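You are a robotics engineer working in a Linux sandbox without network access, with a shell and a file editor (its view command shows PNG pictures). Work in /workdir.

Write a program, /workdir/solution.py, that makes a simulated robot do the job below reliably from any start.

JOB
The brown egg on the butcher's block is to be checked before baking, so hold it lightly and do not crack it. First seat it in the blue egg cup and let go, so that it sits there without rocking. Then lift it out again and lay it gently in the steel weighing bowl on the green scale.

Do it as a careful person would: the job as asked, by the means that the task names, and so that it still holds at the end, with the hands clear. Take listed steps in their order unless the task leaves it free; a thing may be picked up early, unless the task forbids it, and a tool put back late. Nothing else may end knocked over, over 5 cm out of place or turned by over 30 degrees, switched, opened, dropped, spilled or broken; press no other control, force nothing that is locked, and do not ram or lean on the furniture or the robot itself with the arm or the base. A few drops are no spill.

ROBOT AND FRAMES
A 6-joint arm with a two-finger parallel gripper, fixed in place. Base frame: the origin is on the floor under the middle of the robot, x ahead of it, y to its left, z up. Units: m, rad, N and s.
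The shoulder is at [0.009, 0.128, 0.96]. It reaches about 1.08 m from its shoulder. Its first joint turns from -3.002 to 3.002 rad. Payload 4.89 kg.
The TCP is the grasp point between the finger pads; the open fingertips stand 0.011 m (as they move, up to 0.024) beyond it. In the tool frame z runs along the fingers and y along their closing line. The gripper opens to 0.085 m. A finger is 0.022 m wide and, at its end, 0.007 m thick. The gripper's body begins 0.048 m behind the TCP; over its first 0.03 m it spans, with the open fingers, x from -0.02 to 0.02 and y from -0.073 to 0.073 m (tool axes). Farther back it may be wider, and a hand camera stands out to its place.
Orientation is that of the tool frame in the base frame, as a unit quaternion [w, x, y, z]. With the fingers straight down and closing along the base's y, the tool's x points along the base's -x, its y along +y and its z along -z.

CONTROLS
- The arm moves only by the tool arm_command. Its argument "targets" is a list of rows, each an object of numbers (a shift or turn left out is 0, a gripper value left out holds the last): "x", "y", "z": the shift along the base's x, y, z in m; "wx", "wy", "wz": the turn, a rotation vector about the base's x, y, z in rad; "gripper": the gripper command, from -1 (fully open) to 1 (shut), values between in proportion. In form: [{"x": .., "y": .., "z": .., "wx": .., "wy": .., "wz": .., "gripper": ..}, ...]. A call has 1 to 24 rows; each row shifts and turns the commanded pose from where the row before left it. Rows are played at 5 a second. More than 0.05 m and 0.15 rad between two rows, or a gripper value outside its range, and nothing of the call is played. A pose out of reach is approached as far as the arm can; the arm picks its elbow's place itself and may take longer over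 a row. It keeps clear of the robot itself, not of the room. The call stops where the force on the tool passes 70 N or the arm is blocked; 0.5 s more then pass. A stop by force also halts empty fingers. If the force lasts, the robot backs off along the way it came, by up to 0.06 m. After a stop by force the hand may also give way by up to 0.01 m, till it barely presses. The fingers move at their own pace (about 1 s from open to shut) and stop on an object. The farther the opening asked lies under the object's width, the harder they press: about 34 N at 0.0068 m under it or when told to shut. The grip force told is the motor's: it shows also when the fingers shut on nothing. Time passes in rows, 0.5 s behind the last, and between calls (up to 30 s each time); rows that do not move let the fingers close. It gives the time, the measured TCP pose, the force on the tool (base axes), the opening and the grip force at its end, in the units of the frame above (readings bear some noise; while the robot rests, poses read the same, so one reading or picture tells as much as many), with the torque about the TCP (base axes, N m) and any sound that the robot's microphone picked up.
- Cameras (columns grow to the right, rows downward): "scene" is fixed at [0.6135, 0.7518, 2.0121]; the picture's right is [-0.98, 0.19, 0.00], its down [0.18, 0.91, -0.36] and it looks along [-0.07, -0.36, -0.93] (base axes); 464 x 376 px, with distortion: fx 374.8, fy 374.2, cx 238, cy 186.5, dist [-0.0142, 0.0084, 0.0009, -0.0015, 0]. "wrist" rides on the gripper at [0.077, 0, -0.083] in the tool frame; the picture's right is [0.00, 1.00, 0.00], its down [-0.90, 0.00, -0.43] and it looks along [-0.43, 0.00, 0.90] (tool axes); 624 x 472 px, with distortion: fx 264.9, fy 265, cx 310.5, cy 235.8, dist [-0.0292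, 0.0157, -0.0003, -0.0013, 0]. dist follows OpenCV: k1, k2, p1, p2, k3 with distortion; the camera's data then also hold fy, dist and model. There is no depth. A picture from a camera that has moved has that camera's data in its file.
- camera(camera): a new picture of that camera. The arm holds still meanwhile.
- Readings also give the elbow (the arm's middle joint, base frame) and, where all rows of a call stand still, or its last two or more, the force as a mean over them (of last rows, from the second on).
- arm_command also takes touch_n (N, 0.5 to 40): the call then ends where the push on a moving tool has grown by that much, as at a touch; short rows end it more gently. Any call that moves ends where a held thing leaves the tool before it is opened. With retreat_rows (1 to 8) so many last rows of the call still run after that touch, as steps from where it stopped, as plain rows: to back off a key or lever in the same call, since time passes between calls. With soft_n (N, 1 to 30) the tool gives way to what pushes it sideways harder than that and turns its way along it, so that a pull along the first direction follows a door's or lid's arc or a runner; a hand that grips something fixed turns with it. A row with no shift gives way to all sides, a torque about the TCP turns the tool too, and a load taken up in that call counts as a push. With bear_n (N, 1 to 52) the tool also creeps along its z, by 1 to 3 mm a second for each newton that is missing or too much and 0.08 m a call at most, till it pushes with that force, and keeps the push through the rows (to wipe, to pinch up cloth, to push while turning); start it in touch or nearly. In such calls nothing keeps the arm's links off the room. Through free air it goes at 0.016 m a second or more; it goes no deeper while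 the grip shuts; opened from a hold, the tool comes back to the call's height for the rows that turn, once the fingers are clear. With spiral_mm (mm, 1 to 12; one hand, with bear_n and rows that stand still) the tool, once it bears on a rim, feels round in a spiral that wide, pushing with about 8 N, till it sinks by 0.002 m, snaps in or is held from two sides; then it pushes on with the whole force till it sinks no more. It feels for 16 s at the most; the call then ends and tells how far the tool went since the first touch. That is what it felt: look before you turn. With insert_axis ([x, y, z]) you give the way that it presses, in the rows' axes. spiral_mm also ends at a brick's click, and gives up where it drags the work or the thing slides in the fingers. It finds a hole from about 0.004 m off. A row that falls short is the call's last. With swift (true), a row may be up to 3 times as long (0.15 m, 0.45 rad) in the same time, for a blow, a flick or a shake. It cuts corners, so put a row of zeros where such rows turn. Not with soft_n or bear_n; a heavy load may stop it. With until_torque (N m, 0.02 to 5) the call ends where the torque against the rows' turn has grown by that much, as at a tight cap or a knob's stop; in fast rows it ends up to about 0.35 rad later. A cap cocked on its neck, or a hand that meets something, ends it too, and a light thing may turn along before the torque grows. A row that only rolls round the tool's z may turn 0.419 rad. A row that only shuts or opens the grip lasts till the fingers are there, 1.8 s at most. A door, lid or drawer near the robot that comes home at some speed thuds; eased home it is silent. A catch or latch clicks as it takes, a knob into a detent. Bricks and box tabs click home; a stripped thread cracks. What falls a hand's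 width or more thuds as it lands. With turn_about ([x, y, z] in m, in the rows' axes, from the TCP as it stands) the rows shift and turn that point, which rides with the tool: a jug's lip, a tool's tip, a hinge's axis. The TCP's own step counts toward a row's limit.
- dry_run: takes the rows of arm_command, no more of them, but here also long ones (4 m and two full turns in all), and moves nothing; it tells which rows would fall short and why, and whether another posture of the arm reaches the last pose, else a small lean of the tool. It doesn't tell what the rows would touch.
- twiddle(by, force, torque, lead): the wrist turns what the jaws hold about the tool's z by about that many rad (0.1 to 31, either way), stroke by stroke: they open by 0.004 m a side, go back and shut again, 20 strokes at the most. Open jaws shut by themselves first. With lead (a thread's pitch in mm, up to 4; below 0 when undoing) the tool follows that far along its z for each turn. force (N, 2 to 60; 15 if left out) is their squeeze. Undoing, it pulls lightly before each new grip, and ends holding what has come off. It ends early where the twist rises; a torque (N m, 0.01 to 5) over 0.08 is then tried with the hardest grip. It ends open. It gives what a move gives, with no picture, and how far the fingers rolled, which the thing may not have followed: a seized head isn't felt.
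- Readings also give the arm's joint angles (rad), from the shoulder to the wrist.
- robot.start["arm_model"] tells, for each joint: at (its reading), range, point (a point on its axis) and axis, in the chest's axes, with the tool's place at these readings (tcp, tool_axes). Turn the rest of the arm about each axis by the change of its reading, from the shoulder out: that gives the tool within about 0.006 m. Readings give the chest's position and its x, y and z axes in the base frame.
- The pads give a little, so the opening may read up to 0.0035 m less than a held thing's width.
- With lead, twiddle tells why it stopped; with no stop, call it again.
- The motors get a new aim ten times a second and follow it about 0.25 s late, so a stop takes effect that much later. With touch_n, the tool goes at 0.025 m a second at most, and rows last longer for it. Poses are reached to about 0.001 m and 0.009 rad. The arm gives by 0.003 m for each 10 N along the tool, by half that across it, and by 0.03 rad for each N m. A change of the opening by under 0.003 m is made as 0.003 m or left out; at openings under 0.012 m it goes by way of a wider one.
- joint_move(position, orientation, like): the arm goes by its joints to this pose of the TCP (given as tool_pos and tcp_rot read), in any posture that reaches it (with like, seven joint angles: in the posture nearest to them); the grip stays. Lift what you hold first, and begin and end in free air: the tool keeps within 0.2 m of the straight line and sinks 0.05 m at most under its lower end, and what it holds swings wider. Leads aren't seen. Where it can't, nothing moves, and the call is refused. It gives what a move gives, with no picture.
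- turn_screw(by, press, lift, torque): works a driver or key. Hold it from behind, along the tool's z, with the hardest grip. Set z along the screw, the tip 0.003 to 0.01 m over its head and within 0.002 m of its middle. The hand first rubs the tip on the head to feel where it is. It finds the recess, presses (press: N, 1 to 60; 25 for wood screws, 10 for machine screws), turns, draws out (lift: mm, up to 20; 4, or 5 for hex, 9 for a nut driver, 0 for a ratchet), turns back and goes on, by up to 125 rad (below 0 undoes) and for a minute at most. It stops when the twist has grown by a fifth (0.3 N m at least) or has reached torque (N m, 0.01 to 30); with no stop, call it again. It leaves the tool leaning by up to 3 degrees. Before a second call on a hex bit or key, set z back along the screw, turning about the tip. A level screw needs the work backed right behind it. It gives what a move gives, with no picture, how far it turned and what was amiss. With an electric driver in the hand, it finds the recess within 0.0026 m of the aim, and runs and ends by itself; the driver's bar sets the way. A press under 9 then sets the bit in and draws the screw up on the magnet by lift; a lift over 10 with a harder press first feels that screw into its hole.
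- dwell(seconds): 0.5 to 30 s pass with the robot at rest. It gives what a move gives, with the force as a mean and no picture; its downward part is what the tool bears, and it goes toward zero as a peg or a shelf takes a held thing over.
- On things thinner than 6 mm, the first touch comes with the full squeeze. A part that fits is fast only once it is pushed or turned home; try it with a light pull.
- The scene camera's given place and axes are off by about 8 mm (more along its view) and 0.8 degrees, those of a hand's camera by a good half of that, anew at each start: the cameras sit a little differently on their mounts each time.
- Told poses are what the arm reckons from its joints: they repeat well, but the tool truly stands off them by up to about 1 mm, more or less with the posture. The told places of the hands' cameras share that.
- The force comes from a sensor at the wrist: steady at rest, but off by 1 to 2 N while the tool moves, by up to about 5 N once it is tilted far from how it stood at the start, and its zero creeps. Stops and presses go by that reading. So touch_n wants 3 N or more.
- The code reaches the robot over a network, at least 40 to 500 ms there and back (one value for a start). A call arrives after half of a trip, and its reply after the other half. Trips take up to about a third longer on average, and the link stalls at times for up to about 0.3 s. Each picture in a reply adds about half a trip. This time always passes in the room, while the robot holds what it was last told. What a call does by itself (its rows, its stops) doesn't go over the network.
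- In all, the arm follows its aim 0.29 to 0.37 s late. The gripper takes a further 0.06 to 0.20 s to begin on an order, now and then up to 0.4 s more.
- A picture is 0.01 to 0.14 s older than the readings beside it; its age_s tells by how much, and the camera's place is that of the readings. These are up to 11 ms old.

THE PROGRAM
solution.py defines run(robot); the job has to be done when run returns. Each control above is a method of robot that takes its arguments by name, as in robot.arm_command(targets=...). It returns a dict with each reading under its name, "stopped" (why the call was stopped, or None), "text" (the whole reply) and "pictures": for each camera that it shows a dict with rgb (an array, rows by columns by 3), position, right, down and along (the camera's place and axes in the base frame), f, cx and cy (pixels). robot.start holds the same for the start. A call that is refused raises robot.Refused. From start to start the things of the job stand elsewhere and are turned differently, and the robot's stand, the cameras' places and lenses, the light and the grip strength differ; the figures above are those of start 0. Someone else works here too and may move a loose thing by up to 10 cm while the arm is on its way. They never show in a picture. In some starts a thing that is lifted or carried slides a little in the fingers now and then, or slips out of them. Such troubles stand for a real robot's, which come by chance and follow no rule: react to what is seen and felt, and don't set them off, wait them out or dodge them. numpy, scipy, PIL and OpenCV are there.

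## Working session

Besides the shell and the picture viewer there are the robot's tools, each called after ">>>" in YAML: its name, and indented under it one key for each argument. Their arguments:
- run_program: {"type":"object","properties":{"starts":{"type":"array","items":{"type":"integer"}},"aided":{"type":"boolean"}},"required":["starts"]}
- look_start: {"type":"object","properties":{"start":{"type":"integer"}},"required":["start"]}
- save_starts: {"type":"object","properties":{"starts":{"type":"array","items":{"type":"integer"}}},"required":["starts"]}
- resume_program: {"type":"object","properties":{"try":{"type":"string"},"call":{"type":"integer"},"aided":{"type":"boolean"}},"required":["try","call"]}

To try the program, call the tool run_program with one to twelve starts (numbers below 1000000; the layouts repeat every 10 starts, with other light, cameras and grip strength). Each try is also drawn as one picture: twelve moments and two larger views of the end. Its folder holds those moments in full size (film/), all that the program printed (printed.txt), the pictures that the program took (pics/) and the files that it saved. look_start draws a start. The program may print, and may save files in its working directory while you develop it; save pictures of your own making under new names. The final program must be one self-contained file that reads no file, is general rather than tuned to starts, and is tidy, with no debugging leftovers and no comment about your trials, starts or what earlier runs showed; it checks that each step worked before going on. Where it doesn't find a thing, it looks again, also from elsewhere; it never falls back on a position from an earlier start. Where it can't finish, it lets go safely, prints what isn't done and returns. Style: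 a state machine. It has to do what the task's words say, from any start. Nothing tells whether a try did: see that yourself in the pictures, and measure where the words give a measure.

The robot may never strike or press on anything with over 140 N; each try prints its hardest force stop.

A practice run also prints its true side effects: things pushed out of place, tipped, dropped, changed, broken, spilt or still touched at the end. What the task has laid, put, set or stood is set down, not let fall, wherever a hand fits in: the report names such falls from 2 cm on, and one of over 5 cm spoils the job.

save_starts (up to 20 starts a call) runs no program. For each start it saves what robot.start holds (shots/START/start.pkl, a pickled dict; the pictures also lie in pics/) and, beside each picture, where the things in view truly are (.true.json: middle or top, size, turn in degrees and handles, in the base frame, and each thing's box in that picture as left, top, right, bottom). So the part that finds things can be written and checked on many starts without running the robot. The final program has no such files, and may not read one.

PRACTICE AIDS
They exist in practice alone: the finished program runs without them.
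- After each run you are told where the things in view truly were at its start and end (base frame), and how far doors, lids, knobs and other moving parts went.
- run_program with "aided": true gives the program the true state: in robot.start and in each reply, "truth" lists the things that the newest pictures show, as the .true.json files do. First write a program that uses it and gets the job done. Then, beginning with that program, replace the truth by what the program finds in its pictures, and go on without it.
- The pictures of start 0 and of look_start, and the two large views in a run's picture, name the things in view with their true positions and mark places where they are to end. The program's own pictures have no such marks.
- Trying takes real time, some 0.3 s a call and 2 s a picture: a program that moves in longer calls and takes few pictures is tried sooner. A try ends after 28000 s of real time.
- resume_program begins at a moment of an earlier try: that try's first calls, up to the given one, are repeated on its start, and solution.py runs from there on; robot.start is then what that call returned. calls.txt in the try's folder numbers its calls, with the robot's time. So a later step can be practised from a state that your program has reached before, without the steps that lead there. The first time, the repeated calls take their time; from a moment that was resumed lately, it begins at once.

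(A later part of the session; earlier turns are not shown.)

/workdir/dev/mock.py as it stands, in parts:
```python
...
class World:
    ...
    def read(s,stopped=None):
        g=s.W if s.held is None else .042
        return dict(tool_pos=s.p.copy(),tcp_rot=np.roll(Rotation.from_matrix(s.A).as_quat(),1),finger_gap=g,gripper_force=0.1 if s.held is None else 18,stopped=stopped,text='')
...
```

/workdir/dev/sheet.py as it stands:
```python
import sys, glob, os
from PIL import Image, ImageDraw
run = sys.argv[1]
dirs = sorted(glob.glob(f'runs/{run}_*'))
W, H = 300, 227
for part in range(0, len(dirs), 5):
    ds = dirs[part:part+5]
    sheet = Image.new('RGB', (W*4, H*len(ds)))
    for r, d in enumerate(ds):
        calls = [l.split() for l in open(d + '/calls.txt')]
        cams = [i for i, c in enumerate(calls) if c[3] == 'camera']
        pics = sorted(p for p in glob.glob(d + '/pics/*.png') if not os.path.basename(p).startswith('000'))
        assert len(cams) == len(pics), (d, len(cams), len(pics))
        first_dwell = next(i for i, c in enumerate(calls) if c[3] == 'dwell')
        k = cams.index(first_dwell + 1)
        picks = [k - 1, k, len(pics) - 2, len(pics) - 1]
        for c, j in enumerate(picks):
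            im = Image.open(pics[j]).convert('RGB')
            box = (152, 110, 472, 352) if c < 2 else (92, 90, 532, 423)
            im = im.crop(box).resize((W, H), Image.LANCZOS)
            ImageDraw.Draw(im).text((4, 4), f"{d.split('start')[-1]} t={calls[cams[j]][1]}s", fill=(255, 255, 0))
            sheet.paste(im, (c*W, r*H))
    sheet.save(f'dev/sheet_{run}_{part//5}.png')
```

View /workdir/dev/sheet_023_0.png

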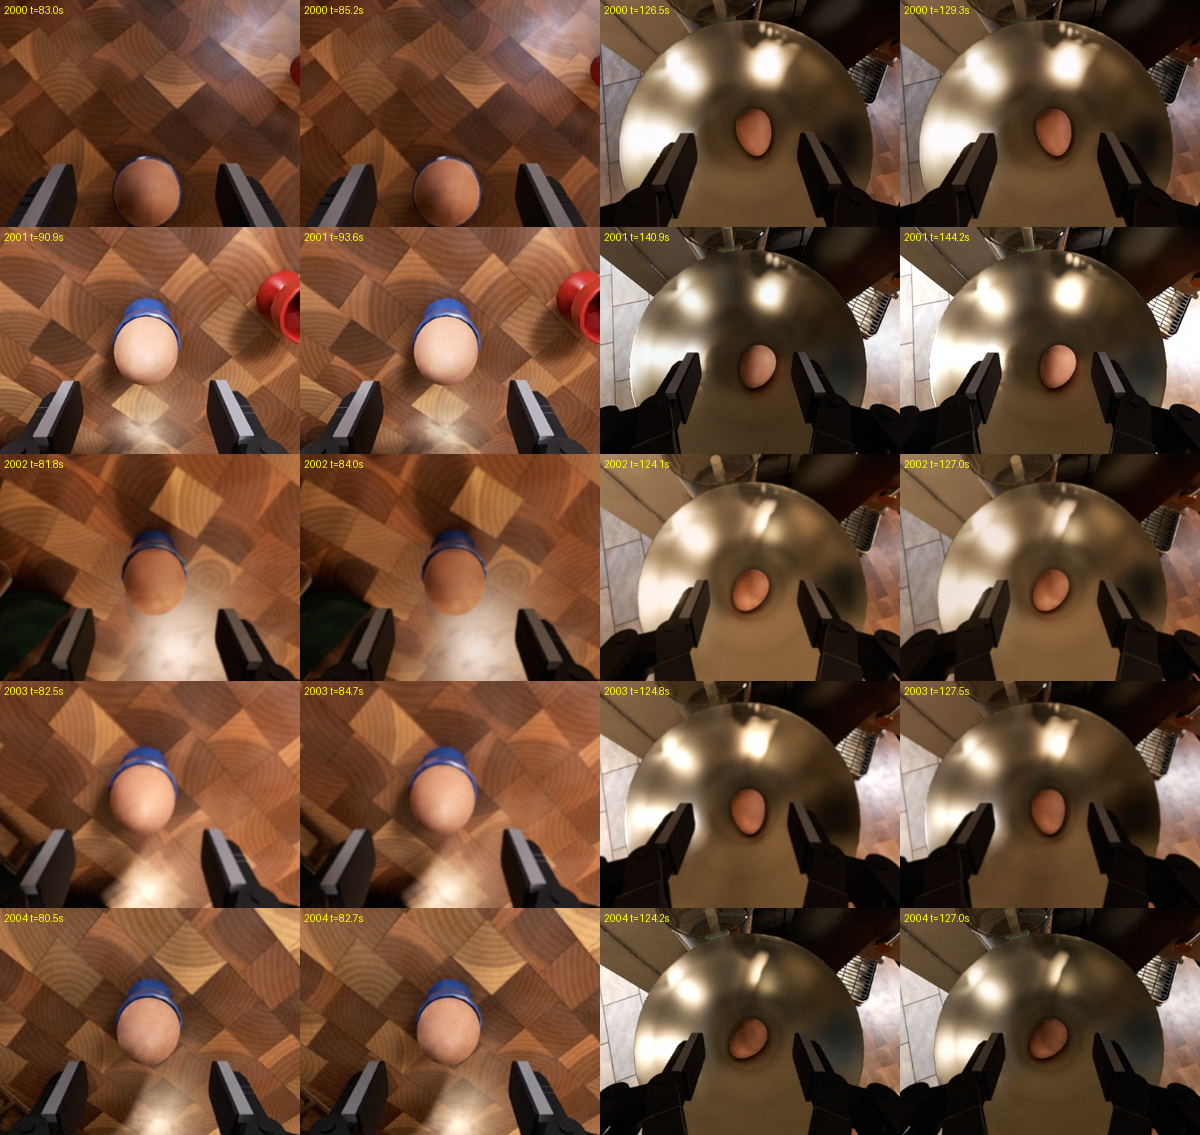

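View /workdir/dev/sheet_023_1.png

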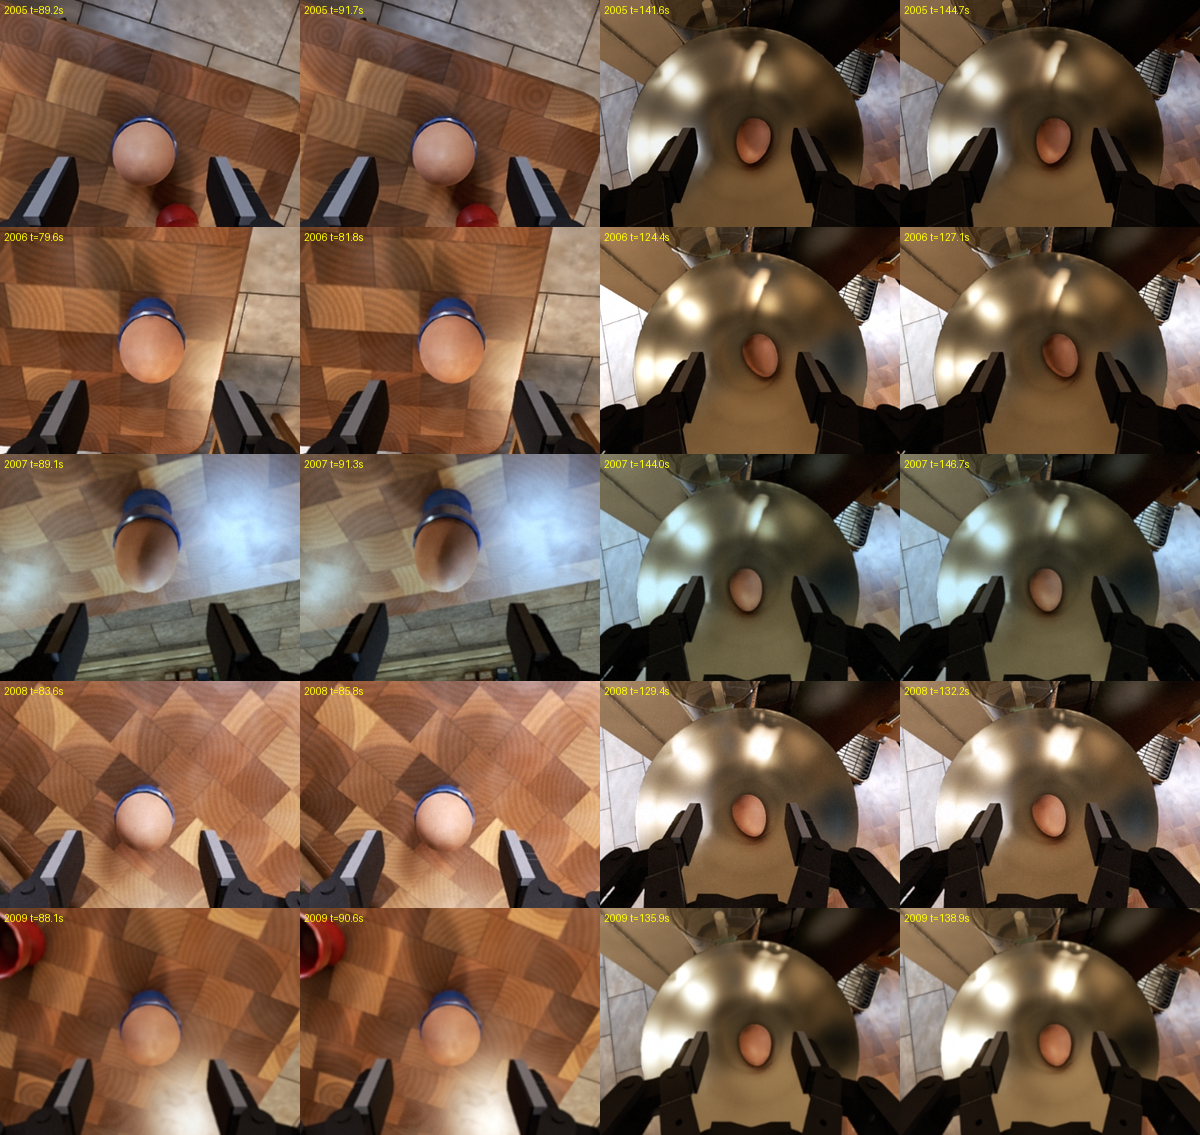

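>>> run_program:
  starts: [13570,48211,72932,105643,236184,391705,468326,527947,683058,754269,819375,946817]
  aided: false

```text
start 13570: the program ran to its end; ended at 144 s after 83 calls; force stops 0; side effects: none; picture: runs/024_start13570/film.png
truly, at the start (base frame, m): egg middle [0.939, 0.489, 0.948], turned -144.0 degrees; egg cup middle [0.655, 0.414, 0.944], turned 136.0 degrees; scale bowl top [0.425, 0.715, 1.14], turned 98.0 degrees
truly, at the end (base frame, m): egg middle [0.425, 0.709, 1.16], turned 132.0 degrees; egg cup middle [0.655, 0.414, 0.944], turned 136.0 degrees; scale bowl top [0.425, 0.715, 1.14], turned 98.0 degrees
truly, parts that move: scale needle turns from -80 (shut) to 420 (open) degrees: 0 at the start, 0 to 0 on the way, 0 at the end; group lock lever turns from 0 (shut) to 80 (open) degrees: 0.3 at the start, 0.3 to 0.3 on the way, 0.3 at the end; espresso mode dial turns from 0 (shut) to 120 (open) degrees: 0 at the start, 0 to 0 on the way, 0 at the end; steam valve turns from 0 (shut) to 120 (open) degrees: 0 at the start, 0 to 0 on the way, 0 at the end; espresso machine drip tray slides from 0 (shut) to 90 (open) mm: 0 at the start, 0 to 0 on the way, 0 at the end; processor whisk turns from 0 (shut) to 360 (open) degrees: 0 at the start, 0 to 0 on the way, 0 at the end; food processor dial turns from 0 (shut) to 120 (open) degrees: 0 at the start, 0 to 0 on the way, 0 at the end
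Done: the egg sat still in the blue cup and now lies in the weighing bowl.

start 48211: the program ran to its end; ended at 145 s after 80 calls; force stops 0; side effects: none; picture: runs/024_start48211/film.png
truly, at the start (base frame, m): egg middle [0.602, 0.223, 0.948], turned -107.0 degrees; egg cup middle [0.648, 0.34, 0.944], turned 153.0 degrees; scale bowl top [0.375, 0.715, 1.14], turned 98.0 degrees; dark green cloth middle [0.37, 0.438, 0.961], its own corners [[0.433, 0.322, 0.923], [0.477, 0.534, 0.975], [0.328, 0.563, 0.943], [0.27, 0.354, 0.926]], 84% lying open
truly, at the end (base frame, m): egg middle [0.384, 0.7, 1.16], turned 95.0 degrees; egg cup middle [0.648, 0.34, 0.944], turned 153.0 degrees; scale bowl top [0.375, 0.715, 1.14], turned 98.0 degrees; egg cup middle [0.741, 0.27, 0.944], turned 90.0 degrees
truly, parts that move: group lock lever turns from 0 (shut) to 80 (open) degrees: 0.3 at the start, 0.3 to 0.3 on the way, 0.3 at the end; espresso mode dial turns from 0 (shut) to 120 (open) degrees: 0 at the start, 0 to 0 on the way, 0 at the end; processor whisk turns from 0 (shut) to 360 (open) degrees: 0 at the start, 0 to 0 on the way, 0 at the end; food processor dial turns from 0 (shut) to 120 (open) degrees: 0 at the start, 0 to 0 on the way, 0 at the end
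Done: the egg sat still in the blue cup and now lies in the weighing bowl.

start 72932: the program ran to its end; ended at 145 s after 81 calls; force stops 0; side effects: none; picture: runs/024_start72932/film.png
truly, at the start (base frame, m): egg middle [0.692, 0.492, 0.948], turned -84.0 degrees; egg cup middle [0.574, 0.183, 0.944], turned 39.0 degrees; scale bowl top [0.425, 0.615, 1.14], turned 98.0 degrees
truly, at the end (base frame, m): egg middle [0.419, 0.619, 1.16], turned -40.0 degrees; egg cup middle [0.574, 0.184, 0.944], turned 39.0 degrees; scale bowl top [0.425, 0.615, 1.14], turned 98.0 degrees; egg cup middle [0.81, 0.17, 0.944], turned 90.0 degrees; clear food box lid middle [0.45, 0.385, 0.968], turned 78.0 degrees; dark green cloth middle [0.42, 0.339, 0.961], its own corners [[0.483, 0.222, 0.923], [0.526, 0.434, 0.975], [0.378, 0.464, 0.943], [0.32, 0.254, 0.926]], 84% lying open; flapjack middle [0.477, 0.379, 0.937], turned 81.0 degrees
truly, parts that move: group lock lever turns from 0 (shut) to 80 (open) degrees: 0.3 at the start, 0.3 to 0.3 on the way, 0.3 at the end; espresso mode dial turns from 0 (shut) to 120 (open) degrees: 0 at the start, 0 to 0 on the way, 0 at the end; scale needle turns from -80 (shut) to 420 (open) degrees: 0 at the start, 0 to 0 on the way, 0 at the end; processor whisk turns from 0 (shut) to 360 (open) degrees: 0 at the start, 0 to 0 on the way, 0 at the end; espresso machine drip tray slides from 0 (shut) to 90 (open) mm: 0 at the start, 0 to 0 on the way, 0 at the end; food processor dial turns from 0 (shut) to 120 (open) degrees: 0 at the start, 0 to 0 on the way, 0 at the end
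Done: the egg sat still in the blue cup and now lies in the weighing bowl.

start 105643: the program ran to its end; ended at 152 s after 79 calls; force stops 0; side effects: none; picture: runs/024_start105643/film.png
truly, at the start (base frame, m): egg middle [0.759, 0.323, 0.948], turned -155.0 degrees; egg cup middle [0.684, 0.419, 0.944], turned 78.0 degrees; scale bowl top [0.475, 0.715, 1.14], turned 98.0 degrees; dark green cloth middle [0.47, 0.439, 0.961], its own corners [[0.533, 0.322, 0.923], [0.576, 0.534, 0.975], [0.428, 0.564, 0.943], [0.37, 0.354, 0.926]], 84% lying open
truly, at the end (base frame, m): egg middle [0.477, 0.713, 1.16], turned 166.0 degrees; egg cup middle [0.683, 0.42, 0.944], turned 78.0 degrees; scale bowl top [0.475, 0.715, 1.14], turned 98.0 degrees; egg cup middle [0.9, 0.219, 0.944], turned 90.0 degrees
truly, parts that move: espresso mode dial turns from 0 (shut) to 120 (open) degrees: 0 at the start, 0 to 0 on the way, 0 at the end; group lock lever turns from 0 (shut) to 80 (open) degrees: 0.3 at the start, 0.3 to 0.3 on the way, 0.3 at the end; processor whisk turns from 0 (shut) to 360 (open) degrees: 0 at the start, 0 to 0 on the way, 0 at the end; food processor dial turns from 0 (shut) to 120 (open) degrees: 0 at the start, 0 to 0 on the way, 0 at the end
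Done: the egg sat still in the blue cup and now lies in the weighing bowl.

start 236184: the program ran to its end; ended at 151 s after 80 calls; force stops 0; side effects: none; picture: runs/024_start236184/film.png
truly, at the start (base frame, m): egg middle [0.696, 0.301, 0.948], turned -15.0 degrees; egg cup middle [0.745, 0.421, 0.944], turned 82.0 degrees; scale bowl top [0.475, 0.665, 1.14], turned 98.0 degrees; dark green cloth middle [0.47, 0.389, 0.961], its own corners [[0.533, 0.272, 0.923], [0.576, 0.484, 0.975], [0.428, 0.514, 0.943], [0.37, 0.304, 0.926]], 84% lying open; clear food box lid middle [0.5, 0.435, 0.968], turned 78.0 degrees
truly, at the end (base frame, m): egg middle [0.472, 0.668, 1.16], turned -23.0 degrees; egg cup middle [0.745, 0.422, 0.944], turned 81.0 degrees; scale bowl top [0.475, 0.665, 1.14], turned 98.0 degrees; dark green cloth middle [0.47, 0.389, 0.961], its own corners [[0.533, 0.272, 0.923], [0.576, 0.484, 0.975], [0.428, 0.514, 0.943], [0.37, 0.304, 0.926]], 84% lying open; clear food box lid middle [0.5, 0.435, 0.968], turned 78.0 degrees
truly, parts that move: group lock lever turns from 0 (shut) to 80 (open) degrees: 0.3 at the start, 0.3 to 0.3 on the way, 0.3 at the end; espresso mode dial turns from 0 (shut) to 120 (open) degrees: 0 at the start, 0 to 0 on the way, 0 at the end; espresso machine drip tray slides from 0 (shut) to 90 (open) mm: 0 at the start, 0 to 0 on the way, 0 at the end; processor whisk turns from 0 (shut) to 360 (open) degrees: 0 at the start, 0 to 0 on the way, 0 at the end; food processor dial turns from 0 (shut) to 120 (open) degrees: 0 at the start, 0 to 0 on the way, 0 at the end
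Done: the egg sat still in the blue cup and now lies in the weighing bowl.

start 391705: the program ran to its end; ended at 139 s after 83 calls; force stops 0; side effects: none; picture: runs/024_start391705/film.png
truly, at the start (base frame, m): egg middle [0.88, 0.326, 0.948], turned 124.0 degrees; egg cup middle [0.971, 0.086, 0.944], turned 76.0 degrees; scale bowl top [0.475, 0.665, 1.14], turned 98.0 degrees
truly, at the end (base frame, m): egg middle [0.491, 0.63, 1.159], turned -98.0 degrees; egg cup middle [0.97, 0.086, 0.944], turned 75.0 degrees; scale bowl top [0.475, 0.665, 1.14], turned 98.0 degrees; dark green cloth middle [0.47, 0.389, 0.961], its own corners [[0.533, 0.272, 0.923], [0.576, 0.484, 0.975], [0.428, 0.514, 0.943], [0.37, 0.304, 0.926]], 84% lying open; clear food box lid middle [0.5, 0.435, 0.968], turned 78.0 degrees
truly, parts that move: scale cradle slides from -3 (shut) to 18 (open) mm: 0 at the start, 0 to 0 on the way, 0 at the end; group lock lever turns from 0 (shut) to 80 (open) degrees: 0.3 at the start, 0.3 to 0.3 on the way, 0.3 at the end; espresso mode dial turns from 0 (shut) to 120 (open) degrees: 0 at the start, 0 to 0 on the way, 0 at the end; espresso machine drip tray slides from 0 (shut) to 90 (open) mm: 0 at the start, 0 to 0 on the way, 0 at the end; processor whisk turns from 0 (shut) to 360 (open) degrees: 0 at the start, 0 to 0 on the way, 0 at the end
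Done: the egg sat still in the blue cup and now lies in the weighing bowl.

start 468326: the program ran to its end; ended at 135 s after 82 calls; force stops 0; side effects: none; picture: runs/024_start468326/film.png
truly, at the start (base frame, m): egg middle [0.741, 0.29, 0.948], turned -38.0 degrees; egg cup middle [0.549, 0.013, 0.944], turned 62.0 degrees; scale bowl top [0.475, 0.665, 1.14], turned 98.0 degrees
truly, at the end (base frame, m): egg middle [0.474, 0.655, 1.159], turned -38.0 degrees; egg cup middle [0.549, 0.013, 0.944], turned 62.0 degrees; scale bowl top [0.475, 0.665, 1.14], turned 98.0 degrees; dark green cloth middle [0.47, 0.389, 0.961], its own corners [[0.533, 0.272, 0.923], [0.576, 0.484, 0.975], [0.428, 0.514, 0.943], [0.37, 0.304, 0.926]], 84% lying open; clear food box lid middle [0.5, 0.435, 0.968], turned 78.0 degrees; egg cup middle [0.9, 0.095, 0.944], turned 90.0 degrees
truly, parts that move: scale cradle slides from -3 (shut) to 18 (open) mm: 0 at the start, 0 to 0 on the way, 0 at the end; group lock lever turns from 0 (shut) to 80 (open) degrees: 0.3 at the start, 0.3 to 0.3 on the way, 0.3 at the end; espresso mode dial turns from 0 (shut) to 120 (open) degrees: 0 at the start, 0 to 0 on the way, 0 at the end; processor whisk turns from 0 (shut) to 360 (open) degrees: 0 at the start, 0 to 0 on the way, 0 at the end; food processor dial turns from 0 (shut) to 120 (open) degrees: 0 at the start, 0 to 0 on the way, 0 at the end
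Done: the egg sat still in the blue cup and now lies in the weighing bowl.

start 527947: the program ran to its end; ended at 178 s after 90 calls; force stops 0; side effects: none; picture: runs/024_start527947/film.png
truly, at the start (base frame, m): egg middle [0.646, 0.295, 0.948], turned 112.0 degrees; egg cup middle [0.931, 0.205, 0.944], turned -126.0 degrees; scale bowl top [0.475, 0.665, 1.14], turned 98.0 degrees; dark green cloth middle [0.47, 0.388, 0.961], its own corners [[0.533, 0.272, 0.923], [0.577, 0.484, 0.975], [0.428, 0.513, 0.943], [0.37, 0.304, 0.926]], 84% lying open
truly, at the end (base frame, m): egg middle [0.456, 0.652, 1.159], turned 11.0 degrees; egg cup middle [0.931, 0.204, 0.944], turned -125.0 degrees; scale bowl top [0.475, 0.665, 1.14], turned 98.0 degrees; dark green cloth middle [0.47, 0.388, 0.961], its own corners [[0.533, 0.272, 0.923], [0.577, 0.484, 0.975], [0.428, 0.513, 0.943], [0.37, 0.304, 0.926]], 84% lying open; clear food box lid middle [0.5, 0.435, 0.968], turned 78.0 degrees
truly, parts that move: group lock lever turns from 0 (shut) to 80 (open) degrees: 0.3 at the start, 0.3 to 0.3 on the way, 0.3 at the end; espresso mode dial turns from 0 (shut) to 120 (open) degrees: 0 at the start, 0 to 0 on the way, 0 at the end; processor whisk turns from 0 (shut) to 360 (open) degrees: 0 at the start, 0 to 0 on the way, 0 at the end
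Done: the egg sat still in the blue cup and now lies in the weighing bowl.

start 683058: the program ran to its end; ended at 155 s after 82 calls; force stops 0; side effects: none; picture: runs/024_start683058/film.png
truly, at the start (base frame, m): egg middle [0.861, 0.406, 0.948], turned 80.0 degrees; egg cup middle [0.622, 0.302, 0.944], turned 149.0 degrees; scale bowl top [0.425, 0.665, 1.14], turned 98.0 degrees
truly, at the end (base frame, m): egg middle [0.42, 0.659, 1.16], turned -173.0 degrees; egg cup middle [0.62, 0.303, 0.944], turned 147.0 degrees; scale bowl top [0.425, 0.665, 1.14], turned 98.0 degrees; egg cup middle [0.85, 0.156, 0.944], turned 90.0 degrees; flapjack middle [0.466, 0.375, 0.937], turned 75.0 degrees
truly, parts that move: scale needle turns from -80 (shut) to 420 (open) degrees: 0 at the start, 0 to 0 on the way, 0 at the end; group lock lever turns from 0 (shut) to 80 (open) degrees: 0.3 at the start, 0.3 to 0.3 on the way, 0.3 at the end; espresso mode dial turns from 0 (shut) to 120 (open) degrees: 0 at the start, 0 to 0 on the way, 0 at the end; espresso machine drip tray slides from 0 (shut) to 90 (open) mm: 0 at the start, 0 to 0 on the way, 0 at the end; steam valve turns from 0 (shut) to 120 (open) degrees: 0 at the start, 0 to 0 on the way, 0 at the end; processor whisk turns from 0 (shut) to 360 (open) degrees: 0 at the start, 0 to 0 on the way, 0 at the end; food processor dial turns from 0 (shut) to 120 (open) degrees: 0 at the start, 0 to 0 on the way, 0 at the end
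Done: the egg sat still in the blue cup and now lies in the weighing bowl.

start 754269: the program ran to its end; ended at 152 s after 84 calls; force stops 0; side effects: none; picture: runs/024_start754269/film.png
truly, at the start (base frame, m): egg middle [0.783, 0.471, 0.948], turned -25.0 degrees; egg cup middle [0.713, 0.094, 0.944], turned 31.0 degrees; scale bowl top [0.425, 0.665, 1.14], turned 98.0 degrees
truly, at the end (base frame, m): egg middle [0.426, 0.661, 1.159], turned 1.0 degrees; egg cup middle [0.713, 0.095, 0.944], turned 31.0 degrees; scale bowl top [0.425, 0.665, 1.14], turned 98.0 degrees; egg cup middle [0.734, 0.22, 0.944], turned 90.0 degrees; flapjack middle [0.466, 0.375, 0.937], turned 75.0 degrees
truly, parts that move: scale needle turns from -80 (shut) to 420 (open) degrees: 0 at the start, 0 to 0 on the way, 0 at the end; group lock lever turns from 0 (shut) to 80 (open) degrees: 0.3 at the start, 0.3 to 0.3 on the way, 0.3 at the end; processor whisk turns from 0 (shut) to 360 (open) degrees: 0 at the start, 0 to 0 on the way, 0 at the end; espresso mode dial turns from 0 (shut) to 120 (open) degrees: 0 at the start, 0 to 0 on the way, 0 at the end; espresso machine drip tray slides from 0 (shut) to 90 (open) mm: 0 at the start, 0 to 0 on the way, 0 at the end; steam valve turns from 0 (shut) to 120 (open) degrees: 0 at the start, 0 to 0 on the way, 0 at the end; food processor dial turns from 0 (shut) to 120 (open) degrees: 0 at the start, 0 to 0 on the way, 0 at the end
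Done: the egg sat still in the blue cup and now lies in the weighing bowl.

start 819375: the program ran to its end; ended at 152 s after 82 calls; force stops 0; side effects: none; picture: runs/024_start819375/film.png
truly, at the start (base frame, m): egg middle [0.88, 0.326, 0.948], turned 124.0 degrees; egg cup middle [0.971, 0.086, 0.944], turned 76.0 degrees; scale bowl top [0.475, 0.665, 1.14], turned 98.0 degrees; dark green cloth middle [0.47, 0.389, 0.961], its own corners [[0.533, 0.272, 0.923], [0.576, 0.484, 0.975], [0.428, 0.514, 0.943], [0.37, 0.304, 0.926]], 84% lying open
truly, at the end (base frame, m): egg middle [0.485, 0.643, 1.159], turned 143.0 degrees; egg cup middle [0.971, 0.086, 0.944], turned 76.0 degrees; scale bowl top [0.475, 0.665, 1.14], turned 98.0 degrees; dark green cloth middle [0.47, 0.389, 0.961], its own corners [[0.533, 0.272, 0.923], [0.576, 0.484, 0.975], [0.428, 0.514, 0.943], [0.37, 0.304, 0.926]], 84% lying open; clear food box lid middle [0.5, 0.435, 0.968], turned 78.0 degrees
truly, parts that move: scale cradle slides from -3 (shut) to 18 (open) mm: 0 at the start, 0 to 0 on the way, 0 at the end; group lock lever turns from 0 (shut) to 80 (open) degrees: 0.3 at the start, 0.3 to 0.3 on the way, 0.3 at the end; espresso mode dial turns from 0 (shut) to 120 (open) degrees: 0 at the start, 0 to 0 on the way, 0 at the end; processor whisk turns from 0 (shut) to 360 (open) degrees: 0 at the start, 0 to 0 on the way, 0 at the end; food processor dial turns from 0 (shut) to 120 (open) degrees: 0 at the start, 0 to 0 on the way, 0 at the end
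Done: the egg sat still in the blue cup and now lies in the weighing bowl.

start 946817: the program ran to its end; ended at 177 s after 90 calls; force stops 0; side effects: none; picture: runs/024_start946817/film.png
truly, at the start (base frame, m): egg middle [0.646, 0.295, 0.948], turned 112.0 degrees; egg cup middle [0.931, 0.205, 0.944], turned -125.0 degrees; scale bowl top [0.475, 0.665, 1.14], turned 98.0 degrees
truly, at the end (base frame, m): egg middle [0.465, 0.661, 1.16], turned 7.0 degrees; egg cup middle [0.931, 0.206, 0.944], turned -125.0 degrees; scale bowl top [0.475, 0.665, 1.14], turned 98.0 degrees; dark green cloth middle [0.47, 0.389, 0.961], its own corners [[0.533, 0.272, 0.923], [0.576, 0.484, 0.975], [0.428, 0.514, 0.943], [0.37, 0.304, 0.926]], 84% lying open; clear food box lid middle [0.5, 0.435, 0.968], turned 78.0 degrees
truly, parts that move: scale cradle slides from -3 (shut) to 18 (open) mm: 0 at the start, 0 to 0 on the way, 0 at the end; group lock lever turns from 0 (shut) to 80 (open) degrees: 0.3 at the start, 0.3 to 0.3 on the way, 0.3 at the end; espresso mode dial turns from 0 (shut) to 120 (open) degrees: 0 at the start, 0 to 0 on the way, 0 at the end; processor whisk turns from 0 (shut) to 360 (open) degrees: 0 at the start, 0 to 0 on the way, 0 at the end; food processor dial turns from 0 (shut) to 120 (open) degrees: 0 at the start, 0 to 0 on the way, 0 at the end
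Done: the egg sat still in the blue cup and now lies in the weighing bowl.
```

```bash
cd /workdir; python3 dev/sheet.py 024; ls dev/sheet_024*; ls runs/024_start391705/pics | grep png; tail -32 runs/024_start391705/calls.txt
```

```text
dev/sheet_024_0.png
dev/sheet_024_1.png
dev/sheet_024_2.png
000_scene.png
000_wrist.png
004_wrist.png
010_wrist.png
012_wrist.png
015_wrist.png
016_scene.png
019_wrist.png
023_wrist.png
026_wrist.png
030_wrist.png
035_wrist.png
046_wrist.png
049_wrist.png
059_wrist.png
062_wrist.png
064_wrist.png
069_wrist.png
085_wrist.png
097_wrist.png
100_wrist.png
52 86.1 s camera
53 87.3 s arm_command
54 88.4 s arm_command
55 91.2 s arm_command
56 91.3 s camera
57 92.5 s arm_command
58 93.6 s arm_command
59 95.2 s arm_command
60 98.2 s arm_command
61 99.3 s arm_command
62 101.1 s arm_command
63 102.8 s arm_command
64 104.7 s arm_command
65 106.6 s arm_command
66 108.4 s arm_command
67 110.1 s arm_command
68 111.6 s arm_command
69 111.7 s camera
70 113.4 s arm_command
71 114.9 s arm_command
72 117.0 s arm_command
73 118.8 s arm_command
74 121.7 s arm_command
75 123.6 s arm_command
76 125.1 s arm_command
77 127.6 s arm_command
78 129.7 s dwell
79 129.8 s camera
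80 132.5 s dwell
81 132.6 s camera
82 136.7 s arm_command
83 138.8 s arm_command
```

View /workdir/dev/sheet_024_0.png

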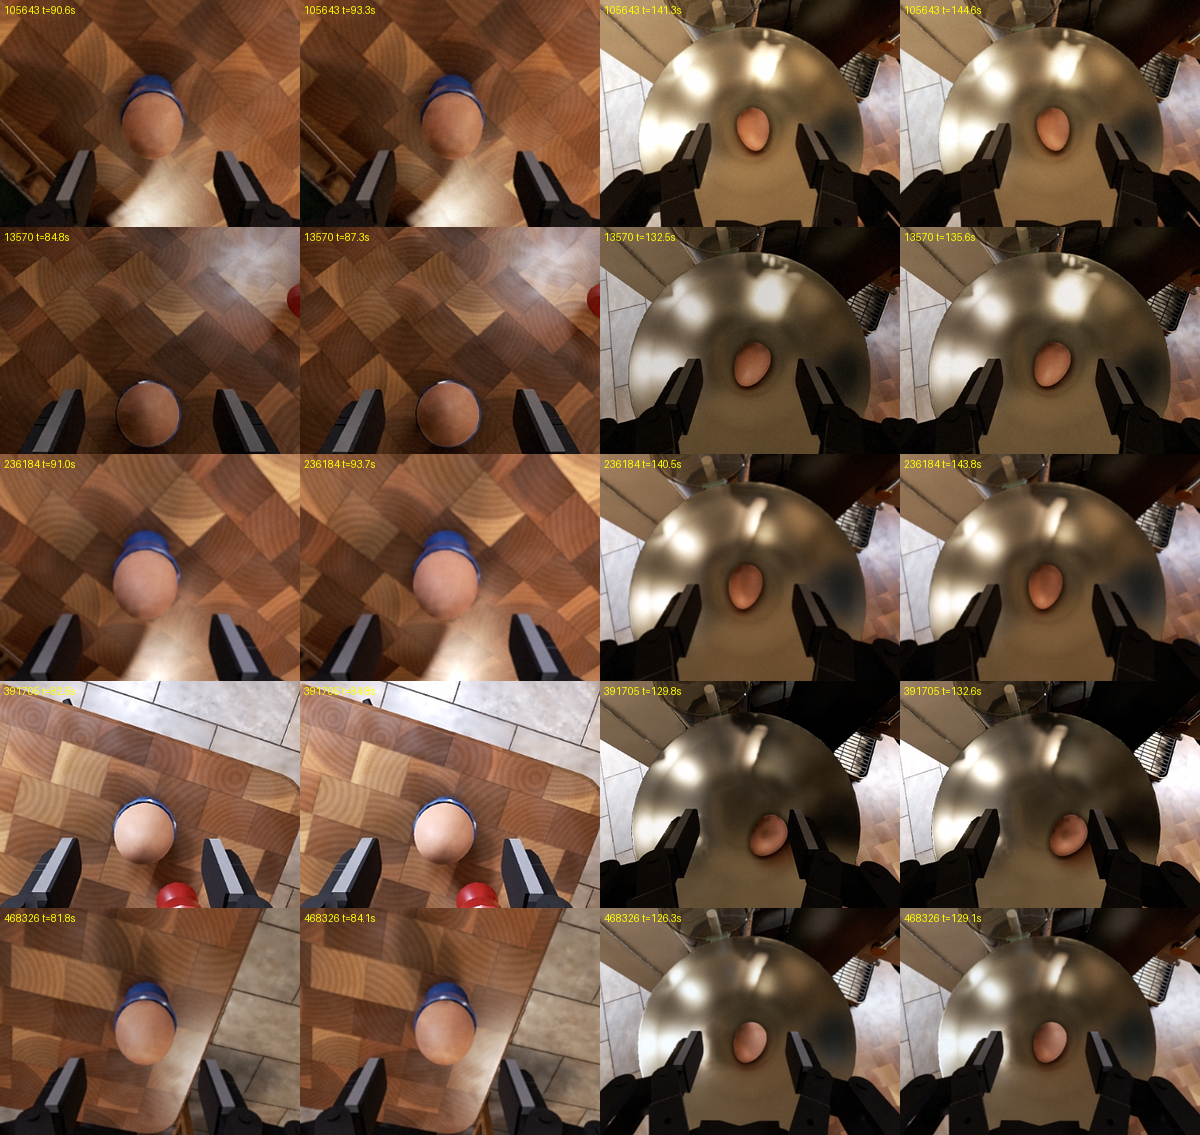

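View /workdir/dev/sheet_024_1.png

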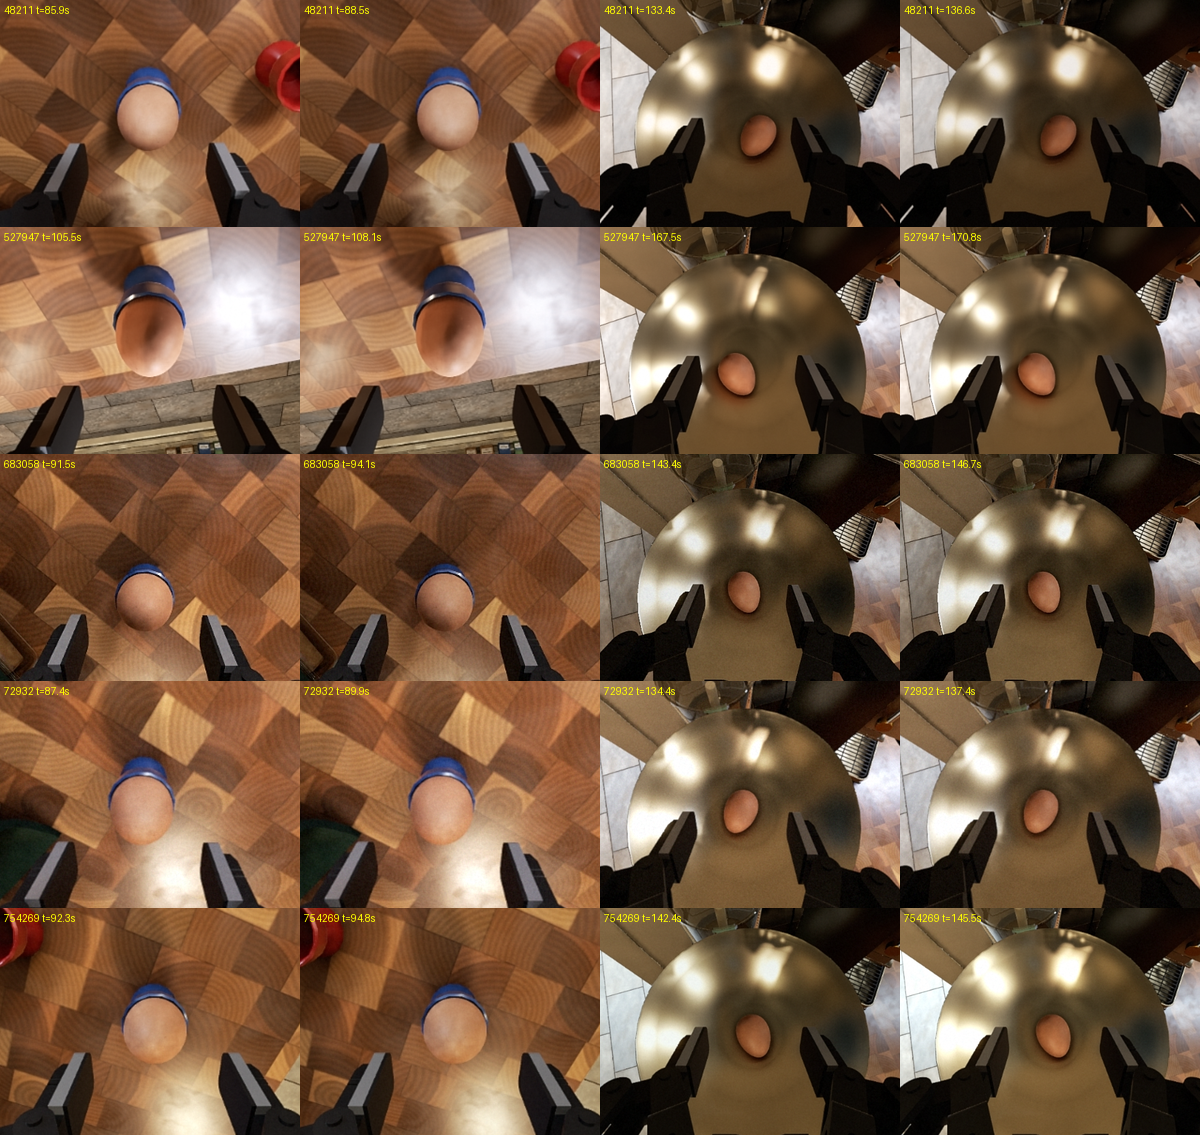

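View /workdir/dev/sheet_024_2.png

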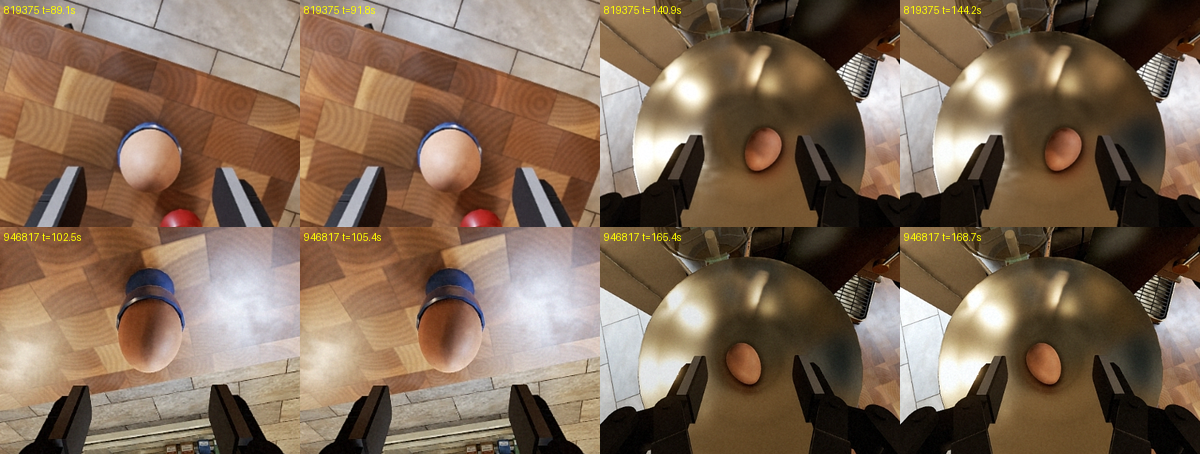

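```bash
cd /workdir; ls shots | head -5; python3 - <<'EOF'
import json,glob
f=sorted(glob.glob('shots/*/pics/*scene*.true.json'))[0]
print(f); print(open(f).read()[:3000])
EOF
cat start0/pics/000_scene.json | head -c 1500; ls start0 start0/pics
```

```text
0
1
10
11
12
shots/0/pics/000_scene.true.json
{"time_s": 0.0, "things": [{"name": "egg", "centre": [0.939, 0.489, 0.948], "size": [0.043, 0.043, 0.057], "yaw": -144.0, "tilt": 0, "foot_top_z": [0.92, 0.977], "box": [99, 254, 116, 269]}, {"name": "egg cup", "centre": [0.655, 0.414, 0.944], "size": [0.048, 0.047, 0.048], "yaw": 136.0, "tilt": 0, "foot_top_z": [0.92, 0.968], "box": [195, 207, 211, 226]}, {"name": "scale bowl", "top": [0.425, 0.715, 1.14], "size": [0.08, 0.08], "yaw": 98.0}, {"name": "dark green cloth", "centre": [0.42, 0.439, 0.961], "corners": [[0.32, 0.354, 0.926], [0.483, 0.322, 0.923], [0.526, 0.534, 0.975], [0.378, 0.564, 0.943]], "top_z": 0.978, "own_corners": [[0.483, 0.322, 0.923], [0.526, 0.534, 0.975], [0.378, 0.564, 0.943], [0.32, 0.354, 0.926]], "lies_open": 0.84, "box": [254, 181, 314, 249]}]}
{"position": [0.6135, 0.7518, 2.0121], "right": [-0.9808, 0.1949, 0.0], "down": [0.1816, 0.9138, -0.3632], "along": [-0.0708, -0.3563, -0.9317], "f": 374.8, "cx": 238.0, "cy": 186.5, "fy": 374.2, "dist": [-0.0142, 0.0084, 0.0009, -0.0015, 0], "model": "radial", "age_s": 0.044}start0:
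pics

start0/pics:
000_scene.json
000_scene.png
000_wrist.json
000_wrist.png
```

```bash
cd /workdir; cat dev/harness.py; cat dev/summ.py; ls -d runs/0{12,14,19,22}_* | wc -l; for r in 012 014 019 022; do d=$(ls -d runs/${r}_* | head -1); echo $d; grep -n "roll = \|LAY_TILT =" $d/solution.py; done
```

```text
# ---- development harness (not part of the final program)
import sys, pickle, time as _time
_LOG=[]; _S={}
_KNOWN={'stopped','text','time','tool_pos','tcp_rot','wrist_force','mean force','moment','finger_gap','gripper_force','joint angles','elbow',"joints allow a turn about the tool's z of",'chest position','chest axes','truth','pictures'}
class _Proxy:
    def __init__(s,r): s._r=r; s.start=r.start; s.Refused=r.Refused; _LOG.append(('start',{},r.start)); s._note(r.start)
    def _note(s,rep):
        for t in rep.get('truth') or []:
            if t['name']=='egg': _S['egg']=np.array(t['centre']); _S['tilt']=t['tilt']
            if t['name']=='scale bowl': _S['bowl']=np.array(t['top'])+[0,0,.068]
            if t['name']=='egg cup' and t['yaw']!=90.0: _S['cup']=np.array(t['centre'])+[0,0,.024]
        if 'tool_pos' in rep: _S['rep']=rep
    def __getattr__(s,n):
        f=getattr(s._r,n)
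        def g(**k):
            rep=f(**k); s._note(rep)
            _LOG.append((n,k,rep if n=='camera' else {a:b for a,b in rep.items() if a!='pictures'}))
            if n!='camera':
                w,x,y,z=rep['tcp_rot']; A=Rotation.from_quat([x,y,z,w]).as_matrix()
                gp=[r['gripper'] for r in k.get('targets',[]) if 'gripper' in r]
                print('   %d'%(len(_LOG)-1),n[:3],len(k.get('targets',[])),'T' if 'touch_n' in k else '','W%.1f'%((1-gp[0])*42.5) if gp else '','t',rep['time'],rep['tool_pos'],'h%.0f t%.0f'%(np.degrees(np.arctan2(A[0,1],-A[1,1])),np.degrees(np.arctan2(A[2,0],-A[2,2]))),'F',rep['wrist_force'],rep['finger_gap'],rep['gripper_force'],
                      'in',(A.T@(_S['egg']-rep['tool_pos'])*1000).round() if 'egg' in _S else '',_S.get('tilt'),(rep['stopped'] or '')[:60],*[f'{a}={b}' for a,b in rep.items() if a not in _KNOWN and not a.startswith('stopped')])
            else: print('   %d'%(len(_LOG)-1),'pic',k['camera'])
            return rep
        return g
def _mm(b,k):
    if b is None: return 'None'
    return '%s[%s sc%.2f lean%.0f]'%(k,((b.centre-_S[k])*1000).round(1) if k in _S else b.centre.round(4),b.score,np.degrees(lean(b.axis)))
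def _wrap(name):
    f=getattr(Job,name)
    def g(self,*a,**k):
        if name in _STATES: print('==',name)
        try: return f(self,*a,**k)
        finally: print(' >',name,'table',self.table and round(self.table,4),_mm(self.egg,'egg'),_mm(self.cup,'cup'),_mm(self.bowl,'bowl') if name in('find_bowl','lay') else '','held',self.held and (self.held.centre*1000).round(1),'true egg',_S.get('egg'),_S.get('tilt'))
    g.__name__=name; setattr(Job,name,g)
_STATES='survey find_bowl find_cup find_egg pick_up turn_egg sight_cup seat check_seat lay check_bowl recover finish'.split()
for _n in _STATES+['watch_egg','measure_hold']: _wrap(_n)
def run(robot):
    out=sys.stdout; sys.stdout=open('out.txt','w',buffering=1); np.set_printoptions(suppress=True)
    _LOG.clear(); _S.clear()
    try:
        job=Job(_Proxy(robot))
        if '_prelude' in globals(): _prelude(job)
        job.run()
        if 'egg' in _S: print('OFFSET',((_S['egg']-_S['bowl'])*1000).round())
    except Exception:
        import traceback; traceback.print_exc(file=sys.stdout); traceback.print_exc(file=out)
    finally: pickle.dump(_LOG,open('log2.pkl','wb')); sys.stdout=out
import sys,glob,re,pickle,numpy as np
for d in [d for p in sys.argv[1:] for d in sorted(glob.glob(f'/workdir/runs/{p}*'))]:
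    try: t=open(d+'/out.txt').read().split('\n')
    except Exception: print(d,'no out'); continue
    print('#',d.split('/')[-1],' '.join(l[3:] for l in t if l.startswith('==') and l[3:] not in('survey','find_bowl','finish')),'|',*[l for l in t if l and l[0] not in ' ='])
    hold=None
    for l in t:
        m=re.match(r'\s+(\d+) arm \d+ (T?) +(W[\d.]+)? ?t [\d.]+ \[.*?\] (h\S+ t\S+) F \[.*?\] (\S+) (\S+) in \[(.*?)\] (\S+)(.*)',l)
        if not m: continue
        n,T,W,ht,gap,f,inn,tilt,rest=m.groups(); inn=','.join(str(int(float(x))) for x in inn.split())
        if '=' in rest and 'stopped' not in rest: print('   !',n,rest)
        if W and float(W[1:])<41:
            if hold: print('   tighten',n,W,gap,f,inn)
            else: hold=f'   grip {n} {ht} {gap} {f}N ({inn})'
        elif hold and W: print(hold,'->',last,'tilt',tilt); hold=None
        last=f'{n} {ht} {gap} {f}N ({inn})'
    if hold: print(hold,'...')
39
runs/012_start60
45:LOOK_TILT = LAY_TILT = np.radians(40)
851:        roll = 0.02 * (EGG_LIES_AT - lean(axis)) * -np.sign(axis @ ahead)
runs/014_start1200
45:LOOK_TILT = LAY_TILT = np.radians(40)
856:        roll = np.clip(0.02 * (EGG_LIES_AT - lean(axis)) * -np.sign(axis @ ahead), 0.005, 0.025)
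runs/019_start308
45:LOOK_TILT = LAY_TILT = np.radians(40)
862:        roll = np.clip(0.02 * (EGG_LIES_AT - lean(axis)) * -np.sign(axis @ ahead), 0.005, 0.025)
runs/022_start405
45:LOOK_TILT = LAY_TILT = np.radians(40)
863:        roll = np.clip(0.02 * (EGG_LIES_AT - lean(axis)) * -np.sign(axis @ ahead), 0.005, 0.019)
```

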